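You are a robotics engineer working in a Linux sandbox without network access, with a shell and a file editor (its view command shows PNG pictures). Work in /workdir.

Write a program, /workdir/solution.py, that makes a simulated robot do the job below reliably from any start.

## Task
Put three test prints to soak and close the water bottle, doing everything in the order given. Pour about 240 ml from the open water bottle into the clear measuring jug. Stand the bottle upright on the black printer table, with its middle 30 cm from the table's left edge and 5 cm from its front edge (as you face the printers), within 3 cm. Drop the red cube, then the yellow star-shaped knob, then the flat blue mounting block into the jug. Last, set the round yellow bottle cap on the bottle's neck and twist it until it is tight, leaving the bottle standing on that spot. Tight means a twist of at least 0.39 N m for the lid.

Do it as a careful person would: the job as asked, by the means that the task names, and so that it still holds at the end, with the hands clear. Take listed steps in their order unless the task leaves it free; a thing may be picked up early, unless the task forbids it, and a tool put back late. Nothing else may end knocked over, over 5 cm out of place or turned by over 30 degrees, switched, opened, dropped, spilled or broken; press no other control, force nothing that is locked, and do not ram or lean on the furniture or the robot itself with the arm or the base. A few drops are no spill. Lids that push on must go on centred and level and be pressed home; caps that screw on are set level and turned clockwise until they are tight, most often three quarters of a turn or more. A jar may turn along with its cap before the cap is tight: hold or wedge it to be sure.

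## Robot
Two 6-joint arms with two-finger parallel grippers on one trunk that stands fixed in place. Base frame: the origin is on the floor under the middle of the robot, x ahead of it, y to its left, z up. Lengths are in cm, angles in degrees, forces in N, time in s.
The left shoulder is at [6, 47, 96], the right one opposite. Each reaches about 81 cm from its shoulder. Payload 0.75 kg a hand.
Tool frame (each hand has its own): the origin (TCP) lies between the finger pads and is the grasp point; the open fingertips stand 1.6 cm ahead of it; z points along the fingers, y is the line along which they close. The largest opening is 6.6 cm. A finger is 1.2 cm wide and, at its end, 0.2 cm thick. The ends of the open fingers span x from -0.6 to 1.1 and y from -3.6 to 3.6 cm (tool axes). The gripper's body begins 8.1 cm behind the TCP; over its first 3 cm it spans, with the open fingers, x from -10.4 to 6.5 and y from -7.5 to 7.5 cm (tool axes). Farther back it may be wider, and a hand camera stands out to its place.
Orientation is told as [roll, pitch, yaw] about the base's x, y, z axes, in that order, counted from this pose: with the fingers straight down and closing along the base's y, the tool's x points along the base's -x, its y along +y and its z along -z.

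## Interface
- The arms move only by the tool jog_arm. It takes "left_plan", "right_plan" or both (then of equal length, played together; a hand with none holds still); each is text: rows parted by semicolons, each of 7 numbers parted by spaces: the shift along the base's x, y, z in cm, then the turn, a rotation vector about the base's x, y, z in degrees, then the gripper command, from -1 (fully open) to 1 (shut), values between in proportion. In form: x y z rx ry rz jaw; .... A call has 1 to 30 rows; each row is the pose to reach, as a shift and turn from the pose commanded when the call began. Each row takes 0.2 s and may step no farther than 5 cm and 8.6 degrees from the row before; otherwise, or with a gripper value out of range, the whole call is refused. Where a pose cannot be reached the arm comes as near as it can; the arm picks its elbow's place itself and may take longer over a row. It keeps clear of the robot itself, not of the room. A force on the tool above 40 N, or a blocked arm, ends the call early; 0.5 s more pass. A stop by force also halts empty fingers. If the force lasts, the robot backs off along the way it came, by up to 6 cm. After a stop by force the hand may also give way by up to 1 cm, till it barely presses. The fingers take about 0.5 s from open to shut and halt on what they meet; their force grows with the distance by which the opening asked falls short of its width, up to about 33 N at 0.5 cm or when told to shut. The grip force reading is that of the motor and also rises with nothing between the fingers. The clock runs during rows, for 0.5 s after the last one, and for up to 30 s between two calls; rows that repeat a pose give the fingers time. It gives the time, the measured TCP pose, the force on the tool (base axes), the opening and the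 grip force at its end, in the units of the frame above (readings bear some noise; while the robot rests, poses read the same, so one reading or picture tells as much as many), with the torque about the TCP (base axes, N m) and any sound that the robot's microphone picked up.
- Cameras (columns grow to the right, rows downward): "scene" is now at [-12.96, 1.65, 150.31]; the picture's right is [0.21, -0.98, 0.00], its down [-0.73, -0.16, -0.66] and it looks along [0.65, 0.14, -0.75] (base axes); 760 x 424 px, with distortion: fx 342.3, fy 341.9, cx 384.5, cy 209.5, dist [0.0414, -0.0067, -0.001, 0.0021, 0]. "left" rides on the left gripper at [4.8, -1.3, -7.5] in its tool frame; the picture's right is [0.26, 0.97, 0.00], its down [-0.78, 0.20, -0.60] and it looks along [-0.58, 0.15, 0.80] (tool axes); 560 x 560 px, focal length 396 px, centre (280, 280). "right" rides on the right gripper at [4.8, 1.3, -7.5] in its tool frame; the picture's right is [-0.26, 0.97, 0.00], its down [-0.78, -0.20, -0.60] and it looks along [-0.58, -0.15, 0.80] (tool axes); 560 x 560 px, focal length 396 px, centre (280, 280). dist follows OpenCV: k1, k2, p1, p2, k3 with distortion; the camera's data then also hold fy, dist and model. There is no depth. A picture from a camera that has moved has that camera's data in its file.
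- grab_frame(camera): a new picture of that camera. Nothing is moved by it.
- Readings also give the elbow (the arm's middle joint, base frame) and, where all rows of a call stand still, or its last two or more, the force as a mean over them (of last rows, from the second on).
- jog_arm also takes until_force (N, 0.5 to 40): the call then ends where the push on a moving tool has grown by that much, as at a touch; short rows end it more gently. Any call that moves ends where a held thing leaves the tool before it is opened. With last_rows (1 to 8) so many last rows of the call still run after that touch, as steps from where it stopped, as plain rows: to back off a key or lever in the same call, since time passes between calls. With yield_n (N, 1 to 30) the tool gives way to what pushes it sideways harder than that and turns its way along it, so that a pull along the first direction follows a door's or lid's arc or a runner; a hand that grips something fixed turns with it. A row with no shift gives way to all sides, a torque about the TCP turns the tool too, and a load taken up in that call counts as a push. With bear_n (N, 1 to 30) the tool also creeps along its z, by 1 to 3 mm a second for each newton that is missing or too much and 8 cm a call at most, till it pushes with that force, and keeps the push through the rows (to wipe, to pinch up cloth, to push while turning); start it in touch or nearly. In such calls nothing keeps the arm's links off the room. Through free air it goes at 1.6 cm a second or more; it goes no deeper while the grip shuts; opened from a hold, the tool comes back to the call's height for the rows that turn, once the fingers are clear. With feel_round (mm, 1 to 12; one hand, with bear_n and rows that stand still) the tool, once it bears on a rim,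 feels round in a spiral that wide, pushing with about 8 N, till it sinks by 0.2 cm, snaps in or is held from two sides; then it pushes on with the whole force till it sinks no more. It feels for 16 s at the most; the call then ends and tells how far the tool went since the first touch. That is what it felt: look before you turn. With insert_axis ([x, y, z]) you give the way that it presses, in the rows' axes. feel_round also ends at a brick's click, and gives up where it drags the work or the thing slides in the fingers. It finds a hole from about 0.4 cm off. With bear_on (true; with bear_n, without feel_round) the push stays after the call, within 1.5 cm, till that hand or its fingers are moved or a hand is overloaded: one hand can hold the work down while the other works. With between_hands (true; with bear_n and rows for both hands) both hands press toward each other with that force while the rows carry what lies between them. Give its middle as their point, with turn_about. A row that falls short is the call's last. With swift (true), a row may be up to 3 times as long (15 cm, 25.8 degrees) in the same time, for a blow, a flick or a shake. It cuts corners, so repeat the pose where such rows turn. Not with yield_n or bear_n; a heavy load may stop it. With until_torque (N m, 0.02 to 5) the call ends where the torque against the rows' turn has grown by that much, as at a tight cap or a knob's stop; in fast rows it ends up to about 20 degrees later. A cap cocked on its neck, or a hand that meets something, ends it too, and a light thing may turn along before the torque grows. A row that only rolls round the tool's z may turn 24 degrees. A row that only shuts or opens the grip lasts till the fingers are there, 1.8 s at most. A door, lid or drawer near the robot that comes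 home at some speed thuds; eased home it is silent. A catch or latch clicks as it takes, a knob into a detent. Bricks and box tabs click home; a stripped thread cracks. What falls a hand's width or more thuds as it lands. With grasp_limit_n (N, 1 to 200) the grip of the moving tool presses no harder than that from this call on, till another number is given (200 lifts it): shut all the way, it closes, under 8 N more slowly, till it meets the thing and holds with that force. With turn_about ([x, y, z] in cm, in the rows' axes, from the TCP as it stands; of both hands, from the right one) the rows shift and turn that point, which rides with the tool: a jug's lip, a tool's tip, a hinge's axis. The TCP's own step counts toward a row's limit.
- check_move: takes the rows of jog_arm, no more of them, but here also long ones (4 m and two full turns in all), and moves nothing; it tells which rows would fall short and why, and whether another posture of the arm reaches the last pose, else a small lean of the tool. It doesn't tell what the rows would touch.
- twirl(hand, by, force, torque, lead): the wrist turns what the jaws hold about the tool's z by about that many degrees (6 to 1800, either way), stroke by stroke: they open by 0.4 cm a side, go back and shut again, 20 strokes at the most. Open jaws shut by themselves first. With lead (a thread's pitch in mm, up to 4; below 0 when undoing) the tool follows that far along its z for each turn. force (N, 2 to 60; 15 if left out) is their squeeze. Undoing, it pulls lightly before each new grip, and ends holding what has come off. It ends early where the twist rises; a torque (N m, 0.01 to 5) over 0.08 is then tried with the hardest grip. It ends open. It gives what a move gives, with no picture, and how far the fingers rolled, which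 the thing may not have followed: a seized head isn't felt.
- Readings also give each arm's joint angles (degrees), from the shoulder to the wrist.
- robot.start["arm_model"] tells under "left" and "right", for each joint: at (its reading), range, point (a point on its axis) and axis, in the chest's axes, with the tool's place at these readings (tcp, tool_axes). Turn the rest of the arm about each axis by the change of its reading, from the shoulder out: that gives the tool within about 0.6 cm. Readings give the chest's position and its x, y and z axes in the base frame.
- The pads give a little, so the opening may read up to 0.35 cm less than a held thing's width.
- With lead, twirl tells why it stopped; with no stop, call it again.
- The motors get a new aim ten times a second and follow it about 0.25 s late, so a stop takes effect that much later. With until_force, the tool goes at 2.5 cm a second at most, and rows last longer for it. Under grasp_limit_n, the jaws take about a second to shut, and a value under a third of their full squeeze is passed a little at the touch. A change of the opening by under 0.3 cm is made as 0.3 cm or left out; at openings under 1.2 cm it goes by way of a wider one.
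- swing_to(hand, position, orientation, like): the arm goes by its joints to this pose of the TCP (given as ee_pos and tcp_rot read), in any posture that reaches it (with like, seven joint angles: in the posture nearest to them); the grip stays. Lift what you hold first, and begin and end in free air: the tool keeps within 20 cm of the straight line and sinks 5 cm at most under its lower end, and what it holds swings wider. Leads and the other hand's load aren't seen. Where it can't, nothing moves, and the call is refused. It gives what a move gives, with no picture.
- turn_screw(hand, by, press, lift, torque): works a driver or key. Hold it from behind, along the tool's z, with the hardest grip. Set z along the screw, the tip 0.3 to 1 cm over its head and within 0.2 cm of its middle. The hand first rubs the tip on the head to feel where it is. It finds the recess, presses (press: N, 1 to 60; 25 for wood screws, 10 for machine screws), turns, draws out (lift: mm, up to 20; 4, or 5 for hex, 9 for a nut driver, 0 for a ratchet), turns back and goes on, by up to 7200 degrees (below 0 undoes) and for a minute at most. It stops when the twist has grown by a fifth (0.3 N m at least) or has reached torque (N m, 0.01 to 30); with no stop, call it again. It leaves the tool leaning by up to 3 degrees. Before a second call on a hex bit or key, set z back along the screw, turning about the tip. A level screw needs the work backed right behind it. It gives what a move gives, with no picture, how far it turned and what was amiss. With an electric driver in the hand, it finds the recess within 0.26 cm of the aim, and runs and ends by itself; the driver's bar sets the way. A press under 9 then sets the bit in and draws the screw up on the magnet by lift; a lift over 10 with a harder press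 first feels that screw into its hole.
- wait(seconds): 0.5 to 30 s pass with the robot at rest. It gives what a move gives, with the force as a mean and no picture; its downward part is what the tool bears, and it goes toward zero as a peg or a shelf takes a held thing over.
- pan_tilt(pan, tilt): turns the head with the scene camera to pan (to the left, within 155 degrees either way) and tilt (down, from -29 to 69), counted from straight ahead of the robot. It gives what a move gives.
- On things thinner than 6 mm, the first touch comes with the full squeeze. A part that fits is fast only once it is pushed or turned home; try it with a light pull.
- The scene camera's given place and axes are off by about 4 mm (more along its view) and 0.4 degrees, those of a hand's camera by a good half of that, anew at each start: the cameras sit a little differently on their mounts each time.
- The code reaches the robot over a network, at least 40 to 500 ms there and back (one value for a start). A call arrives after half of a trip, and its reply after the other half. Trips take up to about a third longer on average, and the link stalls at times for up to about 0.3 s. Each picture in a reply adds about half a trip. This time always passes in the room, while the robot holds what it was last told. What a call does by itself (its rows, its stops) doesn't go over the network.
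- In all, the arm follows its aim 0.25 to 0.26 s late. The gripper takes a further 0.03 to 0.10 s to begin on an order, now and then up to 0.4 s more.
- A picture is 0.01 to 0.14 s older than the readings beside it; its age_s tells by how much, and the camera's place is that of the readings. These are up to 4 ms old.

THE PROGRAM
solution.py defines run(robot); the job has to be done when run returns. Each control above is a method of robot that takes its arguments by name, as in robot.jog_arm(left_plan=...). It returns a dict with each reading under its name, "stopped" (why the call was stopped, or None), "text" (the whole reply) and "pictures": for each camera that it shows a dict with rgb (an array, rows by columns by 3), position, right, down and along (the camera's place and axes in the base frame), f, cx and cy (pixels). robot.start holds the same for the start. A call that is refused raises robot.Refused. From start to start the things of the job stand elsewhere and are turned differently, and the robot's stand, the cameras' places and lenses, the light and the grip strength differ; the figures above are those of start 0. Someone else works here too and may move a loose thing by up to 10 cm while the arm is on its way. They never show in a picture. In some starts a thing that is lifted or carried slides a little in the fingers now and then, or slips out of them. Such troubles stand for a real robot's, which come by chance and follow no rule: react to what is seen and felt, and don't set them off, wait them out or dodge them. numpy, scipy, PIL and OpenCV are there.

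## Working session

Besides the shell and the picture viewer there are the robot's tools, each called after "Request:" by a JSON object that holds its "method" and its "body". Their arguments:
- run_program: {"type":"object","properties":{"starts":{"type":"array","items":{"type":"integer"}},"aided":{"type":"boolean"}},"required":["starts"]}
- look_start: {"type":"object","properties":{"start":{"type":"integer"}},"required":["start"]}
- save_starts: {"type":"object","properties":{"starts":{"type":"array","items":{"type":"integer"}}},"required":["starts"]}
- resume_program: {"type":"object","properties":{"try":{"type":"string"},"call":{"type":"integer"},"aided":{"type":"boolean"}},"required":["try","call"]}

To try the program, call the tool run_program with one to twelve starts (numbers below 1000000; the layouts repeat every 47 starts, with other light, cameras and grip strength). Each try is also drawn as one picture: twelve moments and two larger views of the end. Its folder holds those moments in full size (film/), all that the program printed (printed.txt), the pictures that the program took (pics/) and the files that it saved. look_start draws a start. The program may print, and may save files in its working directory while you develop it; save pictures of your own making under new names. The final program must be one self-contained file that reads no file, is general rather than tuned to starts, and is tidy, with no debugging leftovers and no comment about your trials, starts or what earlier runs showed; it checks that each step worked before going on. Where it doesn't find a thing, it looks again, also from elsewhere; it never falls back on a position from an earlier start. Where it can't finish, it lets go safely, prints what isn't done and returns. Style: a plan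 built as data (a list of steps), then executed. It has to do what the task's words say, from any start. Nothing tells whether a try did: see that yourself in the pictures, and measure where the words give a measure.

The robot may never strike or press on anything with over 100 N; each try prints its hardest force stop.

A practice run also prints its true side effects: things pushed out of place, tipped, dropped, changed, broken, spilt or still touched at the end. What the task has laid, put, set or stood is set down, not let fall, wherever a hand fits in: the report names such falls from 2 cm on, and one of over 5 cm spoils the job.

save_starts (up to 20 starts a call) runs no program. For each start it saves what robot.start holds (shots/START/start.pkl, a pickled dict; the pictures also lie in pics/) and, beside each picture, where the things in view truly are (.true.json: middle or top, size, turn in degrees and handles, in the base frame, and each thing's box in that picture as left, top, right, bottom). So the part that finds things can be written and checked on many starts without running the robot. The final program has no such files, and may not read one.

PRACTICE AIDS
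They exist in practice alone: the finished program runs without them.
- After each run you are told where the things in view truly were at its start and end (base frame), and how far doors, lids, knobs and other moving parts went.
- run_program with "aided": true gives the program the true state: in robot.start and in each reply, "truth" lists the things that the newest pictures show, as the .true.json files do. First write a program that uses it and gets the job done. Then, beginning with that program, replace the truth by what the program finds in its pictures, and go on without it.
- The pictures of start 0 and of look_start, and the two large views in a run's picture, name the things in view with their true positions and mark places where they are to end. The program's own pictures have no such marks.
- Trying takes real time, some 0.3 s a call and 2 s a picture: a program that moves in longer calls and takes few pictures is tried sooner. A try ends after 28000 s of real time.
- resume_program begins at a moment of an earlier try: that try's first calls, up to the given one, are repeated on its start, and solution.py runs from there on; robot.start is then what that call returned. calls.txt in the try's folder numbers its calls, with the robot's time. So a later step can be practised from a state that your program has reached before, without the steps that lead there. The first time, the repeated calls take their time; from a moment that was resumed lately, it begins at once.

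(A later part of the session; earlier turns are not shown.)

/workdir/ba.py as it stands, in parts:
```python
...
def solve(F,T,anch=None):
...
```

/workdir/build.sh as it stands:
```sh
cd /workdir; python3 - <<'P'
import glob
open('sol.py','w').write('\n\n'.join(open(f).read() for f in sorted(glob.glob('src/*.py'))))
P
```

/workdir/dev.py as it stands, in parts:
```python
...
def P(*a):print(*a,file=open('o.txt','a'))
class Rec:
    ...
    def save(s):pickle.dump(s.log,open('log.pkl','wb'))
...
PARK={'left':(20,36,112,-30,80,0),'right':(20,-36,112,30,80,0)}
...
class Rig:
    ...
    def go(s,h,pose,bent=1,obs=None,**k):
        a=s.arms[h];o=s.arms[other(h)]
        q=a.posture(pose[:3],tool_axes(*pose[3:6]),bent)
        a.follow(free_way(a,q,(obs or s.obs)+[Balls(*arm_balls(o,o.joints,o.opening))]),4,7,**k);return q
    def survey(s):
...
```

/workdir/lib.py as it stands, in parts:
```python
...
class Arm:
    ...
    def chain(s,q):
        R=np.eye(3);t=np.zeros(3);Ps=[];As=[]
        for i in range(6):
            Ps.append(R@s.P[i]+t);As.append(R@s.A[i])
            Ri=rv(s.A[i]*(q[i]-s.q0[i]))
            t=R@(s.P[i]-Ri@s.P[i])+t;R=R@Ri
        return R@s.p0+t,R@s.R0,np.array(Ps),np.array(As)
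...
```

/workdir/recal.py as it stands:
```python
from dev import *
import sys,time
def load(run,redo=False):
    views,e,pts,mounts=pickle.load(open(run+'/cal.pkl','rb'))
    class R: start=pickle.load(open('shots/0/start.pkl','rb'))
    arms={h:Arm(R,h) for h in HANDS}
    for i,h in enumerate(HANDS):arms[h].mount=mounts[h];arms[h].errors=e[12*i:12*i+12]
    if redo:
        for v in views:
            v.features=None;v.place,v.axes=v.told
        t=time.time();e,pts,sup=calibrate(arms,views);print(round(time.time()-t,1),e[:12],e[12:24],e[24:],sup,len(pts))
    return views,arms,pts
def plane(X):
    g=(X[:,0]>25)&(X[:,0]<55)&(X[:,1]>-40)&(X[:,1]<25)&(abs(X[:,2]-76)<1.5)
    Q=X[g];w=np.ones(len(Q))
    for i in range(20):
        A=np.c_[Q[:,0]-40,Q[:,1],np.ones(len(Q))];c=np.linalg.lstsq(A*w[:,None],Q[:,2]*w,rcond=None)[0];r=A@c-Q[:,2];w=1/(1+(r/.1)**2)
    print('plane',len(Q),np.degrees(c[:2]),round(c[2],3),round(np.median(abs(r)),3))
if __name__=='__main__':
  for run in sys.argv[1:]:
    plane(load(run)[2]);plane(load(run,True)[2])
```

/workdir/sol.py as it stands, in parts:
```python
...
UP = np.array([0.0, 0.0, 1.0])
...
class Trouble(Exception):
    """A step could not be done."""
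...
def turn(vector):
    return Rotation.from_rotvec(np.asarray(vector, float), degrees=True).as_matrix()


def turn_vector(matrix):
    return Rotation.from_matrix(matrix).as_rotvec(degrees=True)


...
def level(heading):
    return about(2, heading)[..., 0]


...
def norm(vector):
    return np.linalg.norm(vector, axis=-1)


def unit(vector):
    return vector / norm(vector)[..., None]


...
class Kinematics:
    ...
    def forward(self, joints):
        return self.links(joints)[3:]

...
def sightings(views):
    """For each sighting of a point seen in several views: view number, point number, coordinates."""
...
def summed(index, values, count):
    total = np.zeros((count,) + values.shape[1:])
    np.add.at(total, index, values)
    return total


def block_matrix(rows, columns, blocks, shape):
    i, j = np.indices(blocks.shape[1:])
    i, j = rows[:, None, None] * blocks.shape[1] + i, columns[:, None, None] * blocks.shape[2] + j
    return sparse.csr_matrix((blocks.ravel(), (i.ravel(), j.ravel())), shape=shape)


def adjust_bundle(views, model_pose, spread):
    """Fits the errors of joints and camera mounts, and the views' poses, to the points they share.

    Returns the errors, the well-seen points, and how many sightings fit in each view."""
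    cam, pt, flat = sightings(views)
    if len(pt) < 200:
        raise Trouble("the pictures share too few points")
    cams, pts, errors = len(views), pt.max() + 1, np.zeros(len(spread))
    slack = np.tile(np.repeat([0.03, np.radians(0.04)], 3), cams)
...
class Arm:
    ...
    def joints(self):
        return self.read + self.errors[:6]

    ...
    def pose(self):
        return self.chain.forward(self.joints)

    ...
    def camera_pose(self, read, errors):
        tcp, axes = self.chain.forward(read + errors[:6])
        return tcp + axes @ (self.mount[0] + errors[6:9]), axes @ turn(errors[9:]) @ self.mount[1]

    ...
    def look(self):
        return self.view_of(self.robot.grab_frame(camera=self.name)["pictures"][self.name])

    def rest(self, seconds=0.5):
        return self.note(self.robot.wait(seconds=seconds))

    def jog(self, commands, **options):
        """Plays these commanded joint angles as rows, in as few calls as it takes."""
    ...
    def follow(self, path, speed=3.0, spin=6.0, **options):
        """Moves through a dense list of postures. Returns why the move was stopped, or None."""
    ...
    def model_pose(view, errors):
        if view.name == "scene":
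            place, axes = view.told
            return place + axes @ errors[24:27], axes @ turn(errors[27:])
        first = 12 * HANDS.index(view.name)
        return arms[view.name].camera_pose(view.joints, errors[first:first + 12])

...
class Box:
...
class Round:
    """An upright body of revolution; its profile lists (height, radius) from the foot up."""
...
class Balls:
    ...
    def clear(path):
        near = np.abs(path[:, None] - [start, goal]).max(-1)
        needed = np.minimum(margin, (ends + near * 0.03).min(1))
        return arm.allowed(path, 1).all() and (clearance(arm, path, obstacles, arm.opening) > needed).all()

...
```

View /workdir/v/b.png

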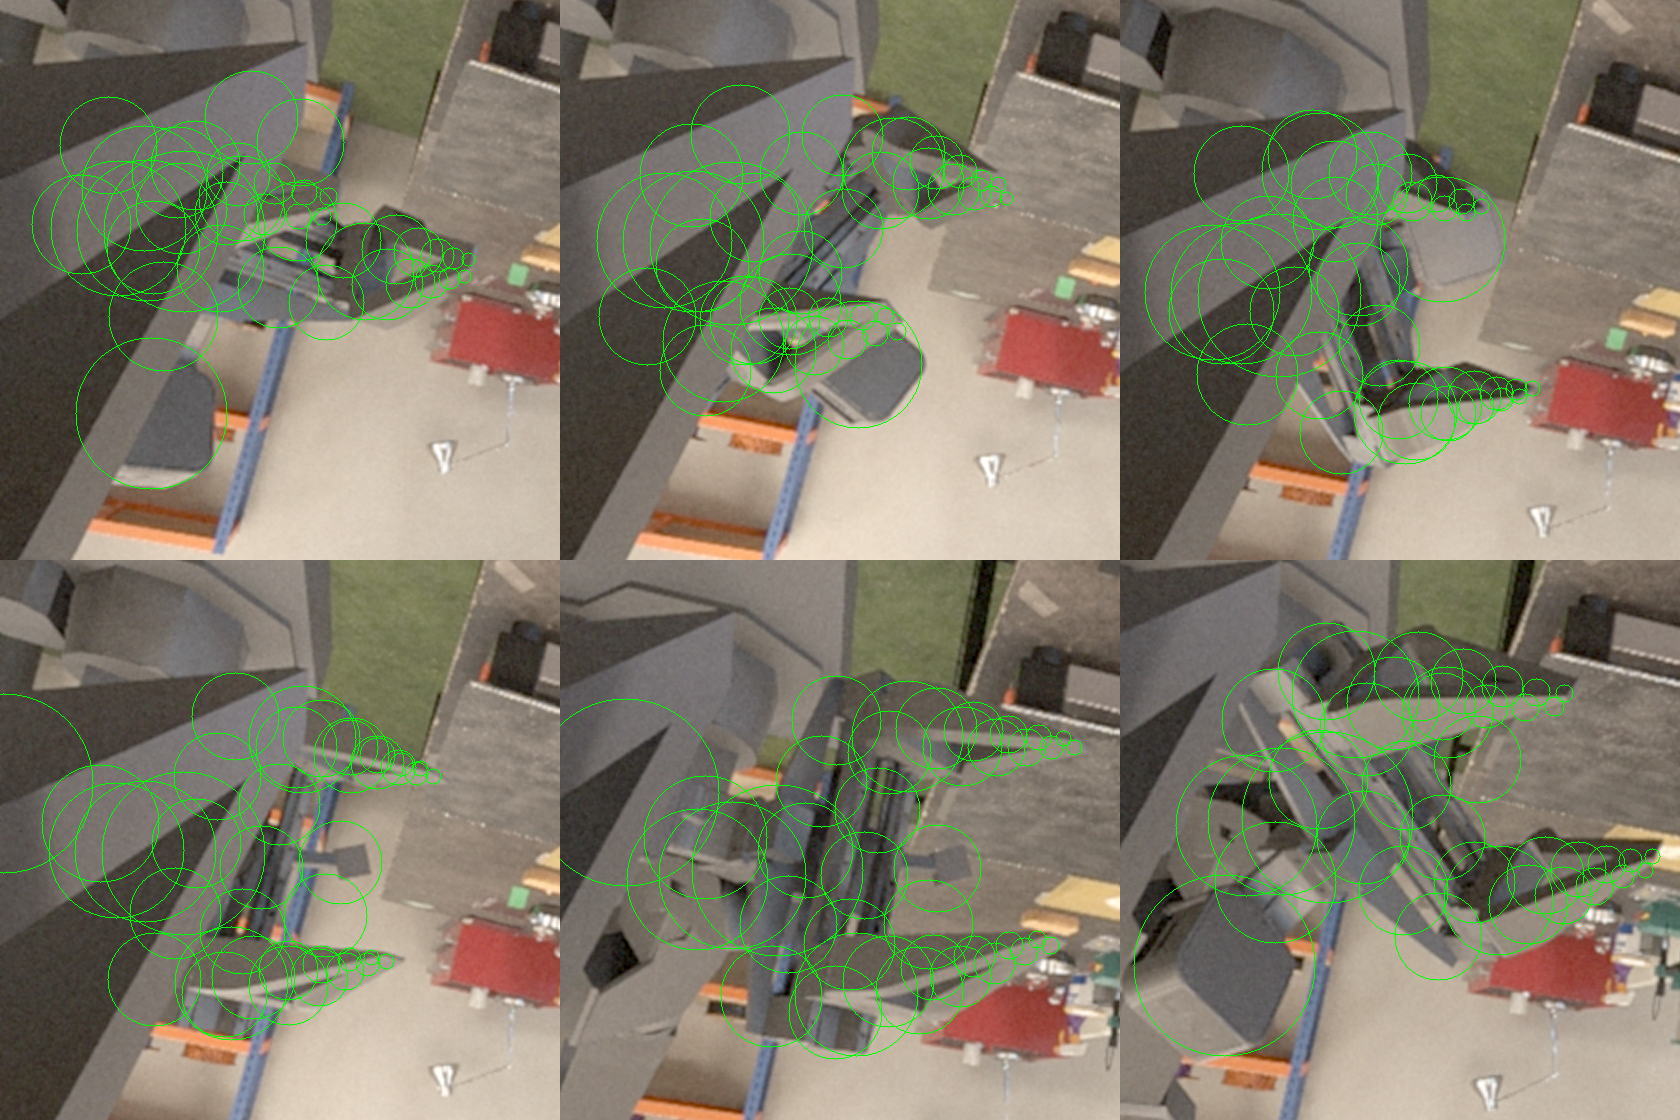

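```bash
cd /workdir; cat > solution.py <<'E'
import sys,os
sys.path.insert(0,'/workdir')
from dev import *
def run(robot):
    G=Rig(robot);G.survey();R=G.R;L,Rt=G.arms['left'],G.arms['right']
    V=[];T=[]
    for pose in((28,-6,108,50,0,0),(32,-12,104,40,90,0)):
        q=G.go('right',pose,-1 if pose[4]<20 else 1);p=Rt.chain.forward(q)[0]
        def show(t):P(t,Rt.pose[0]-p,Rt.joints-q,Rt.command-Rt.read)
        show('pre')
        for k in range(2):Rt.rest();show('wait')
        for k in range(3):Rt.jog([Rt.command]);show('zero')
        Rt.jog([Rt.command]*5);show('zero5');Rt.rest();show('wait')
        for k in range(3):
            Rt.follow([q],1,3);show('nudge');Rt.rest();show('wait')
    tr={t['name']:t for t in G.R.start['truth']};b=np.array(tr['water bottle']['centre']);o=np.array(tr['printer table']['top'])-[10,-17,0]
    obs=[Box((0,-200,-76),(100,0,3),o),Box((20,-34,0),(100,-5,10),o),Box((36,-200,0),(100,0,100),o),Box((0,-200,0),(100,-57,10),o),Box((-50,-100,0),(19,100,88)),Round(b*[1,1,0]+[0,0,76],[(0,3.2),(21.3,3.2)]),Round(np.array(tr['measuring jug']['centre'])*[1,1,0]+[0,0,76],[(0,9),(14.5,9)])]
    for h,p,bent in(('right',(*(b[:2]-12*level(45)[:2]),92,45,3,100),-1),('right',(*(b[:2]-12*level(45)[:2]),92,45,3,140),-1),('right',(o[0]+10,o[1]-42,86,20,90,0),1),('right',(o[0]+4,o[1]-30,103,20,90,0),1),('right',PARK['right'],1),('left',(o[0]+4,o[1]-24,104,-40,3,-140),-1),('left',PARK['left'],1)):
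        a=G.arms[h];q=G.go(h,p,bent,obs);a.rest();T.append(a.look())
    pickle.dump((V,T),open('V.pkl','wb'))
    R.save()
E
```

```text
(no output)
```

Request:
{"method": "run_program", "body": {"starts": [4,13], "aided": true}}

```text
start 4: the program ran to its end; ended at 179 s after 116 calls; force stops 0; side effects: none; picture: runs/010_start4/film.png
truly, at the start (base frame, cm): water bottle middle [39.1, 1.2, 86.6], turned 7.0 degrees; measuring jug middle [32.6, 20.4, 83.2], turned 170.0 degrees; printer table top [35.0, 8.0, 76.0], turned -90.0 degrees; printed cube middle [33.0, 10.4, 77.5], turned -123.0 degrees; printed knob middle [39.0, -6.0, 77.3], turned -90.0 degrees; printed mount middle [39.0, -13.0, 77.0], turned -90.0 degrees; belt tension knob middle [43.7, 6.0, 81.6], turned to 150.0 degrees (shut 0.0, open 180.0); printed bracket middle [30.1, -13.8, 77.0], turned 2.0 degrees; blue mount brass insert middle [39.0, -13.0, 78.3], slid to -0.0 (shut 0.0, open 0.6); lid middle [28.0, 1.0, 76.6], turned -90.0 degrees; printed fan cover middle [34.3, -21.3, 77.3], turned -85.0 degrees; data cable middle [46.8, 7.2, 78.5]; filament scrap middle [42.7, -14.1, 76.2], turned -70.0 degrees; filament tube middle [68.8, 13.5, 109.6]; filament tube middle [69.0, 13.6, 109.9]; filament tube middle [69.1, 13.4, 109.3]
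truly, at the end (base frame, cm): water bottle middle [39.1, 1.2, 86.6], turned 7.0 degrees; measuring jug middle [32.6, 20.4, 83.2], turned 170.0 degrees; printer table top [35.0, 8.0, 76.0], turned -90.0 degrees; printed cube middle [33.0, 10.4, 77.5], turned -123.0 degrees; printed knob middle [39.0, -6.0, 77.3], turned -90.0 degrees; printed mount middle [39.0, -13.0, 77.0], turned -90.0 degrees; large printer print key middle [27.9, -41.0, 81.1], slid to -0.0 (shut 0.0, open 0.2); printed fan cover middle [34.3, -21.3, 77.3], turned -85.0 degrees; head cable middle [60.2, -46.3, 103.5]; filament tube middle [61.1, -43.9, 104.9]; filament tube middle [61.3, -43.9, 105.3]; filament tube middle [61.3, -44.0, 104.6]; large build plate middle [47.2, -55.6, 85.4], turned -90.0 degrees; printed bracket middle [30.1, -13.8, 77.0], turned 2.0 degrees; large printer bed middle [48.4, -55.6, 84.9], slid to 0.0 (shut 0.0, open 33.0)
truly, parts that move: belt tension knob turns from 0 (shut) to 180 (open) degrees: 150 at the start, 150 to 150 on the way, 150 at the end; blue mount brass insert slides from 0 (shut) to 6 (open) mm: -0 at the start, -0 to -0 on the way, -0 at the end; small printer print key slides from 0 (shut) to 2 (open) mm: -0 at the start, -0 to -0 on the way, -0 at the end; small printer heat key slides from 0 (shut) to 2 (open) mm: -0 at the start, -0 to -0 on the way, -0 at the end; small printer park key slides from 0 (shut) to 2 (open) mm: -0 at the start, -0 to -0 on the way, -0 at the end; large printer print key slides from 0 (shut) to 2 (open) mm: -0 at the start, -0 to -0 on the way, -0 at the end; large printer bed slides from 0 (shut) to 330 (open) mm: 0 at the start, 0 to 0 on the way, 0 at the end; small printer head slides from -220 (shut)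 to 0 (open) mm: -0 at the start, -0 to -0 on the way, -0 at the end

start 13: the program ran to its end; ended at 183 s after 116 calls; force stops 0; side effects: none; picture: runs/010_start13/film.png
truly, at the start (base frame, cm): water bottle middle [49.6, 1.3, 86.6], turned -87.0 degrees; measuring jug middle [41.2, 12.5, 83.2], turned 4.0 degrees; printer table top [45.0, 3.0, 76.0], turned -90.0 degrees; printed cube middle [41.0, 2.5, 77.5], turned -90.0 degrees; printed knob middle [49.8, -10.0, 77.3], turned 28.0 degrees; printed mount middle [49.0, -18.0, 77.0], turned -90.0 degrees; lid middle [38.0, -4.0, 76.6], turned -90.0 degrees; printed bracket middle [40.1, -18.8, 77.0], turned 2.0 degrees; blue mount brass insert middle [49.0, -18.0, 78.3], slid to -0.0 (shut 0.0, open 0.6); printed fan cover middle [44.3, -26.3, 77.3], turned -85.0 degrees; filament scrap middle [52.7, -19.1, 76.2], turned -70.0 degrees
truly, at the end (base frame, cm): water bottle middle [49.6, 1.3, 86.6], turned -87.0 degrees; measuring jug middle [41.2, 12.5, 83.2], turned 4.0 degrees; printer table top [45.0, 3.0, 76.0], turned -90.0 degrees; printed cube middle [41.0, 2.5, 77.5], turned -90.0 degrees; printed knob middle [49.8, -10.0, 77.3], turned 28.0 degrees; printed mount middle [49.0, -18.0, 77.0], turned -90.0 degrees; large printer print key middle [37.9, -46.0, 81.1], slid to -0.0 (shut 0.0, open 0.2); large printer heat key middle [37.9, -48.3, 81.1], slid to -0.0 (shut 0.0, open 0.2); large printer park key middle [37.9, -50.5, 81.1], slid to -0.0 (shut 0.0, open 0.2); printed fan cover middle [44.3, -26.3, 77.3], turned -85.0 degrees; printed bracket middle [40.1, -18.8, 77.0], turned 2.0 degrees
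truly, parts that move: blue mount brass insert slides from 0 (shut) to 6 (open) mm: -0 at the start, -0 to -0 on the way, -0 at the end; large printer print key slides from 0 (shut) to 2 (open) mm: -0 at the start, -0 to -0 on the way, -0 at the end; belt tension knob turns from 0 (shut) to 180 (open) degrees: 150 at the start, 150 to 150 on the way, 150 at the end; small printer park key slides from 0 (shut) to 2 (open) mm: -0 at the start, -0 to -0 on the way, -0 at the end; small printer heat key slides from 0 (shut) to 2 (open) mm: -0 at the start, -0 to -0 on the way, -0 at the end; camera light button slides from 0 (shut) to 2 (open) mm: -0 at the start, -0 to -0 on the way, -0 at the end; small printer print key slides from 0 (shut) to 2 (open) mm: -0 at the start, -0 to -0 on the way, -0 at the end; small printer bed slides from 0 (shut) to 190 (open) mm: 0 at the start, 0 to 0 on the way, 0 at the end
```

```bash
cd /workdir; cat runs/010_start4/o.txt | cut -c1-150|head -29;  grep -h STOP runs/010*/o.txt
```

```text
calib 7.072584390640259 [ 0.88  0.51 -0.51 -2.64 -0.04 -0.75  0.17  0.24 -0.14 -0.09  0.1  -0.03] [ 0.36 -0.07  0.03 -1.31 -0.27 -2.38  0.09  0.04 -0.
pre [-0.2   0.12  0.08] [-0.05 -0.    0.14 -1.42 -0.17  1.76] [-0.03  0.06  0.09 -0.58 -0.61  0.29]
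wait [-0.21  0.11  0.03] [-0.03  0.03  0.2  -1.44 -0.23  1.8 ] [-0.04  0.03  0.03 -0.56 -0.55  0.24]
wait [-0.19  0.09 -0.01] [-0.02  0.06  0.23 -1.3  -0.28  1.71] [-0.06 -0.    0.01 -0.7  -0.49  0.33]
zero [-0.2   0.09 -0.03] [-0.07  0.05  0.27 -1.51 -0.23  1.88] [-0.01  0.01 -0.03 -0.49 -0.55  0.17]
zero [-0.2   0.08 -0.05] [-0.08  0.05  0.29 -1.52 -0.22  1.89] [ 0.    0.01 -0.06 -0.48 -0.55  0.15]
zero [-0.22  0.1  -0.08] [-0.02  0.11  0.29 -1.47 -0.28  1.77] [-0.05 -0.05 -0.06 -0.53 -0.5   0.27]
zero5 [-0.22  0.09 -0.07] [-0.03  0.14  0.34 -1.58 -0.45  1.79] [-0.05 -0.08 -0.1  -0.42 -0.32  0.25]
wait [-0.23  0.08 -0.1 ] [-0.02  0.14  0.38 -1.58 -0.47  1.8 ] [-0.06 -0.08 -0.15 -0.42 -0.31  0.25]
nudge [-0.05  0.02 -0.07] [ 0.01 -0.01  0.05 -0.13  0.19 -0.03] [-0.07 -1.86 -0.85 -0.29  0.1   0.27]
wait [-0.06  0.03  0.02] [ 0.03 -0.1  -0.02 -0.03  0.27 -0.05] [-0.09 -1.78 -0.77 -0.4   0.02  0.29]
nudge [0.04 0.01 0.07] [-0.05  0.13 -0.01 -0.3  -0.42  0.31] [-0.04 -0.11 -0.76 -0.1  -0.15 -0.02]
wait [0.08 0.01 0.03] [-0.06  0.17 -0.06 -0.11 -0.34  0.36] [-0.03 -0.15 -0.71 -0.29 -0.23 -0.06]
nudge [-0.04  0.05  0.06] [ 0.01 -0.15 -0.14  0.08  0.48 -0.42] [-0.04 -1.8  -0.57 -0.37 -0.12  0.35]
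wait [-0.05  0.07  0.1 ] [ 0.04 -0.15 -0.19  0.14  0.48 -0.47] [-0.07 -1.8  -0.52 -0.43 -0.11  0.4 ]
pre [ 0.02 -0.02  0.18] [-0.23 -0.02 -0.32  0.41  0.3  -1.1 ] [ 0.2  -0.06 -0.82 -0.02  0.23  0.49]
wait [ 0.02 -0.03  0.2 ] [-0.24  0.04 -0.43  0.44  0.46 -1.12] [ 0.22 -0.12 -0.7  -0.05  0.07  0.5 ]
wait [ 0.03 -0.01  0.21] [-0.23  0.01 -0.42  0.41  0.37 -1.11] [ 0.2  -0.1  -0.71 -0.02  0.16  0.49]
zero [0.03 0.   0.22] [-0.22  0.03 -0.46  0.41  0.4  -1.1 ] [ 0.19 -0.11 -0.67 -0.02  0.14  0.48]
zero [0.03 0.01 0.23] [-0.21  0.05 -0.51  0.41  0.43 -1.09] [ 0.18 -0.13 -0.63 -0.02  0.11  0.47]
zero [0.03 0.01 0.23] [-0.21  0.05 -0.51  0.41  0.43 -1.09] [ 0.18 -0.13 -0.63 -0.02  0.11  0.47]
zero5 [0.06 0.04 0.26] [-0.22  0.14 -0.7   0.41  0.52 -1.09] [ 0.19 -0.22 -0.44 -0.02  0.01  0.47]
wait [0.06 0.05 0.26] [-0.21  0.15 -0.72  0.41  0.53 -1.08] [ 0.18 -0.24 -0.41 -0.02  0.    0.46]
nudge [ 0.01  0.01 -0.16] [-0.07  0.11  0.14  0.16 -0.14  0.03] [ 0.26 -2.15  0.1  -0.18 -0.46  0.44]
wait [ 0.    0.   -0.16] [-0.07  0.08  0.18  0.16 -0.15 -0.07] [ 0.25 -2.12  0.06 -0.18 -0.45  0.54]
nudge [ 0.01 -0.05 -0.1 ] [ 0.02  0.    0.19 -0.16 -0.1   0.02] [ 0.23 -2.13 -0.78 -0.02  0.26  0.52]
wait [ 0.01 -0.05 -0.06] [ 0.02  0.    0.12 -0.16 -0.03  0.02] [ 0.23 -2.13 -0.71 -0.02  0.18  0.52]
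nudge [-0.2   0.06  0.03] [ 0.09 -0.03 -0.01  0.38  0.19  0.1 ] [ 0.14 -2.1  -0.69  0.11 -0.01  0.42]
wait [-0.19  0.08  0.13] [ 0.06 -0.07 -0.15  0.45  0.24  0.08] [ 0.17 -2.06 -0.56  0.04 -0.06  0.44]
```

```bash
cd /workdir; python3 - <<'E'
s=open('src/b_view.py').read()
a=s.index("def adjust_bundle(")
s=s[:a]+'''def table_points(points):
    """Which of the points lie on the table top: the most crowded level plane near the front."""
    near = (points[:, 0] > 20) & (points[:, 0] < 48) & (np.abs(points[:, 1]) < 35) & (np.abs(points[:, 2] - 72) < 10)
    if near.sum() < 30:
        raise Trouble("the table top is not seen")
    heights = points[near, 2]
    top = heights[np.argmax((np.abs(heights - heights[:, None]) < 0.3).sum(1))]
    basis, plane = np.c_[points[:, :2], np.ones(len(points))], np.array([0, 0, top])
    for band in (0.6, 0.3, 0.2, 0.15):
        on = np.abs(basis @ plane - points[:, 2]) < band
        plane = np.linalg.lstsq(basis[on & near], points[on & near, 2], rcond=None)[0]
    return on & (points[:, 0] > 20) & (points[:, 0] < 70)


def adjust_bundle(views, model_pose, spread):
    """Fits the errors of joints and camera mounts, and the views' poses, to the points they share.

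    The table top is taken to be level. Returns the errors, the table's points, and how many
    sightings fit in each view."""
    cam, pt, flat = sightings(views)
    if len(pt) < 200:
        raise Trouble("the pictures share too few points")
    cams, pts, errors = len(views), pt.max() + 1, np.zeros(len(spread))
    slack = np.tile(np.repeat([0.03, np.radians(0.04)], 3), cams)
    for view in views:
        view.place, view.axes = model_pose(view, errors)

    def off_model(trial):
        poses = [model_pose(view, trial) for view in views]
        return np.concatenate([np.r_[view.place - place, np.radians(turn_vector(view.axes @ axes.T))]
                               for view, (place, axes) in zip(views, poses)]) / slack

    on_table = np.zeros(pts, bool)
    for noise in (40, 30, 20, 12, 8, 5, 3, 2, 1.5, 1, 0.8, 0.7, 0.6, 0.6, 0.6, 0.6):
        place, axes = np.array([v.place for v in views])[cam], np.array([v.axes for v in views])[cam]
        if noise > 1:
            ray = unit(np.einsum("nij,nj->ni", axes, np.c_[flat, np.ones(len(flat))]))
            across = np.eye(3) * 1.0001 - ray[:, :, None] * ray[:, None]
            target = across @ (place + 50 * ray)[..., None]
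            points = np.linalg.solve(summed(pt, across, pts), summed(pt, target, pts))[..., 0]
        if noise == 0.7:
            on_table = table_points(points) & (np.bincount(pt) > 2)
        sight = points[pt] - place
        local = np.einsum("nji,nj->ni", axes, sight)
        depth = np.maximum(local[:, 2:], 3)
        miss = 400 * (local[:, :2] / depth - flat)
        weight = ((local[:, 2] > 3) / (noise ** 2 + (miss ** 2).sum(1)))[:, None, None]
        by_point = (400 / depth)[..., None] * (axes[:, :, :2] - axes[:, :, 2:] * (local[:, :2] / depth)[:, None]).mT
        by_camera = np.concatenate([-by_point, np.cross(by_point, sight[:, None])], 2)
        level_weight = on_table / 0.06 ** 2
        lift = points[:, 2] - points[:, 2] @ on_table / max(on_table.sum(), 1)
        point_normal = summed(pt, weight * by_point.mT @ by_point, pts) + 1e-3 * np.eye(3)
        point_normal[:, 2, 2] += level_weight
        point_pull = summed(pt, weight * by_point.mT @ miss[..., None], pts).ravel() + np.outer(level_weight * lift, UP).ravel()
        inverse = block_matrix(np.arange(pts), np.arange(pts), np.linalg.inv(point_normal), (3 * pts, 3 * pts))

        # The unknowns besides the points: the views' poses, the table's height, the errors.
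        shared = sparse.vstack([block_matrix(cam, pt, weight * by_camera.mT @ by_point, (6 * cams, 3 * pts)),
                                sparse.csr_matrix(-np.outer(level_weight, UP).reshape(1, -1))])
        own = sparse.block_diag([block_matrix(cam, cam, weight * by_camera.mT @ by_camera, (6 * cams, 6 * cams)),
                                 [[level_weight.sum() + 1e-6]]])
        own_pull = np.r_[summed(cam, weight * by_camera.mT @ miss[..., None], cams).ravel(), -level_weight @ lift]
        off, split = off_model(errors), 6 * cams + 1
        by_error = np.array([off_model(errors + 0.01 * e) - off for e in np.eye(len(errors))]).T / 0.01
        tie = np.c_[np.diag(1 / slack), np.zeros(6 * cams), by_error]
        normal, pull = tie.T @ tie, tie.T @ off
        normal[:split, :split] += (own - shared @ inverse @ shared.T).toarray()
        normal[split:, split:] += np.diag(spread ** -2.0)
        pull += np.r_[own_pull - shared @ (inverse @ point_pull), errors / spread ** 2]
        step = -np.linalg.solve(normal, pull)
        errors = errors + step[split:]
        points = points - (inverse @ (point_pull + shared.T @ step[:split])).reshape(-1, 3)
        for view, change in zip(views, step[:6 * cams].reshape(-1, 6)):
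            view.place, view.axes = view.place + change[:3], turn(np.degrees(change[3:])) @ view.axes
    return errors, points[on_table], np.bincount(cam, norm(miss) < 1.2, cams)
'''
open('src/b_view.py','w').write(s)
E
sh build.sh; cat > t6.py <<'E'
from recal import *
import sol
def localize(v,views):
    # pose of v from points triangulated in the calibrated views
    cam,pt,flat=sightings(views+[v]);n=len(views)
    m=cam<n;pl=np.array([w.place for w in views])[cam[m]];ax=np.array([w.axes for w in views])[cam[m]]
    ray=unit(np.einsum('nij,nj->ni',ax,np.c_[flat[m],np.ones(m.sum())]));ac=np.eye(3)-ray[:,:,None]*ray[:,None];N=pt.max()+1
    A=summed(pt[m],ac,N)+1e-9*np.eye(3);X=np.linalg.solve(A,summed(pt[m],ac@pl[...,None],N))[...,0]
    good=np.linalg.eigvalsh(A)[:,0]>.04
    k=(~m)&good[pt];X=X[pt[k]];f=flat[k]
    def res(x):
        l=(X-v.place-x[:3])@(turn(x[3:])@v.axes);return ((l[:,:2]/l[:,2:]-f)*396).ravel()
    s=least_squares(res,np.zeros(6),loss='cauchy',f_scale=2);s=least_squares(res,s.x,loss='cauchy',f_scale=.5)
    return s.x,len(X)
memo={}
om=sol.matches
def mm(a,b):
    k=(id(a),id(b))
    if k not in memo:memo[k]=om(a,b)
    return memo[k]
sol.matches=mm
for run in sys.argv[1:]:
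    memo.clear()
    views,arms,pts=load(run,True);print('table',pts[:,2].mean().round(3))
    V,T=pickle.load(open(run+'/V.pkl','rb'))
    for v in T:
        a=arms[v.name];v.place,v.axes=a.camera_pose(v.joints,a.errors);v.features=None
        tcp=a.chain.forward(v.joints+a.errors[:6])[0]
        try:x,n=localize(v,views)
        except Exception as e:print('fail');continue
        print(v.name,n,'tcp err',x[:3]+(turn(x[3:])-np.eye(3))@(tcp-v.place),'rot',x[3:],v.joints.round())
E
python3 t6.py runs/009_start2 runs/010_start4 runs/010_start13
```

```text
6.6 [-0.87 -0.16 -0.43  2.61  1.64 -2.61  0.25  0.08 -0.37  0.08 -0.16  0.  ] [ 0.65 -0.23  0.27 -1.37 -0.03 -4.29 -0.44  0.01  0.28  0.16  0.19 -0.05] [ 0.27  0.02 -0.27  0.08 -0.13 -0.32] [165. 186. 537. 772. 432. 570. 692. 373. 570. 680. 307. 481. 536. 403. 693. 650. 442.] 388
table 76.078
right 191 tcp err [ 0.06 -0.05  0.05] rot [ 0.07 -0.06 -0.01] [ 54.  23. 140.  12. -70. 101.]
right 362 tcp err [ 0.05 -0.03  0.05] rot [ 0.04 -0.04 -0.03] [ 54.  22. 140.  12. -69. 141.]
right 71 tcp err [ 0.05 -0.03  0.06] rot [ 0.05  0.02 -0.02] [ 36.  22. 100.   2.  58.  20.]
right 492 tcp err [-0.02 -0.01  0.  ] rot [ 0.   -0.04 -0.02] [52. 21. 66.  1. 92. 38.]
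right 406 tcp err [ 0.08 -0.06  0.04] rot [0.1  0.   0.05] [ 39. -40. 113.   0.  97.  14.]
left 585 tcp err [ 0.04 -0.01  0.06] rot [0.09 0.1  0.05] [ 73.  20. 106.  48. -45. 104.]
left 244 tcp err [ 0.01 -0.11 -0.07] rot [-0.1   0.11  0.05] [ 41. -40. 113.  -4.  96.  12.]
6.4 [ 0.9   0.55 -0.54 -2.64 -0.04 -0.76  0.17  0.25 -0.13 -0.08  0.09 -0.03] [ 0.35 -0.06  0.04 -1.3  -0.26 -2.36  0.08  0.03 -0.43 -0.04 -0.04 -0.02] [ 0.33  0.29 -0.55  0.32  0.2   0.41] [ 133.  131.  804. 1089.  648.  821. 1077.  682.  992.  913.  385.  832.  926.  862.  806.  914.  670.] 324
table 75.89
right 198 tcp err [ 0.04  0.07 -0.06] rot [-0.03  0.14  0.01] [ 68.  24. 137.  26. -69.  95.]
right 375 tcp err [ 0.01  0.1  -0.05] rot [0.03 0.11 0.05] [ 68.  24. 136.  26. -68. 134.]
right 155 tcp err [-0.   -0.01 -0.06] rot [-0.07  0.06  0.02] [ 46.  21. 101.   1.  59.  29.]
right 944 tcp err [0.03 0.01 0.04] rot [-0.04  0.13  0.02] [61. 25. 60.  2. 95. 44.]
right 279 tcp err [-0.1  -0.08 -0.01] rot [-0.13  0.01 -0.03] [ 40. -41. 113.  -1.  96.  12.]
left 904 tcp err [ 0.05  0.01 -0.11] rot [0.02 0.06 0.02] [ 76.  10. 121.  54. -51. 105.]
left 569 tcp err [-0.03  0.09 -0.05] rot [-0.06 -0.1  -0.02] [ 39. -41. 113.   1.  97.  10.]
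7.1 [ 0.31  0.55 -0.48  0.39 -0.97  3.1  -0.16  0.13  0.3  -0.11  0.03 -0.03] [ 0.65  0.45 -0.15 -3.09  0.31 -2.21 -0.21  0.1  -0.07  0.06  0.29 -0.04] [-0.18 -0.27  0.31  0.06  0.17  0.35] [ 66.  58. 521. 691. 362. 531. 557. 547. 675. 854. 450. 681. 728. 488. 619. 490. 577.] 576
table 75.738
right 188 tcp err [ 0.1   0.03 -0.04] rot [-0.08 -0.09 -0.08] [ 50.  28. 125.  10. -60.  99.]
right 238 tcp err [ 0.06  0.03 -0.01] rot [-0.08 -0.   -0.08] [ 50.  28. 125.   9. -60. 139.]
right 142 tcp err [ 0.12 -0.01 -0.02] rot [-0.05 -0.1  -0.09] [32. 28. 89.  3. 63. 15.]
right 576 tcp err [0.03 0.05 0.03] rot [-0.04 -0.01 -0.06] [48. 28. 54.  3. 97. 31.]
right 364 tcp err [ 0.02 -0.05 -0.05] rot [ 0.   -0.14  0.02] [ 39. -41. 113.   1.  96.  12.]
left 352 tcp err [ 0.1  -0.06  0.03] rot [0.03 0.05 0.08] [ 64.  22. 101.  42. -37. 103.]
left 254 tcp err [-0.1   0.01 -0.06] rot [ 0.01 -0.02  0.  ] [ 40. -41. 113.  -3.  98.   8.]
```

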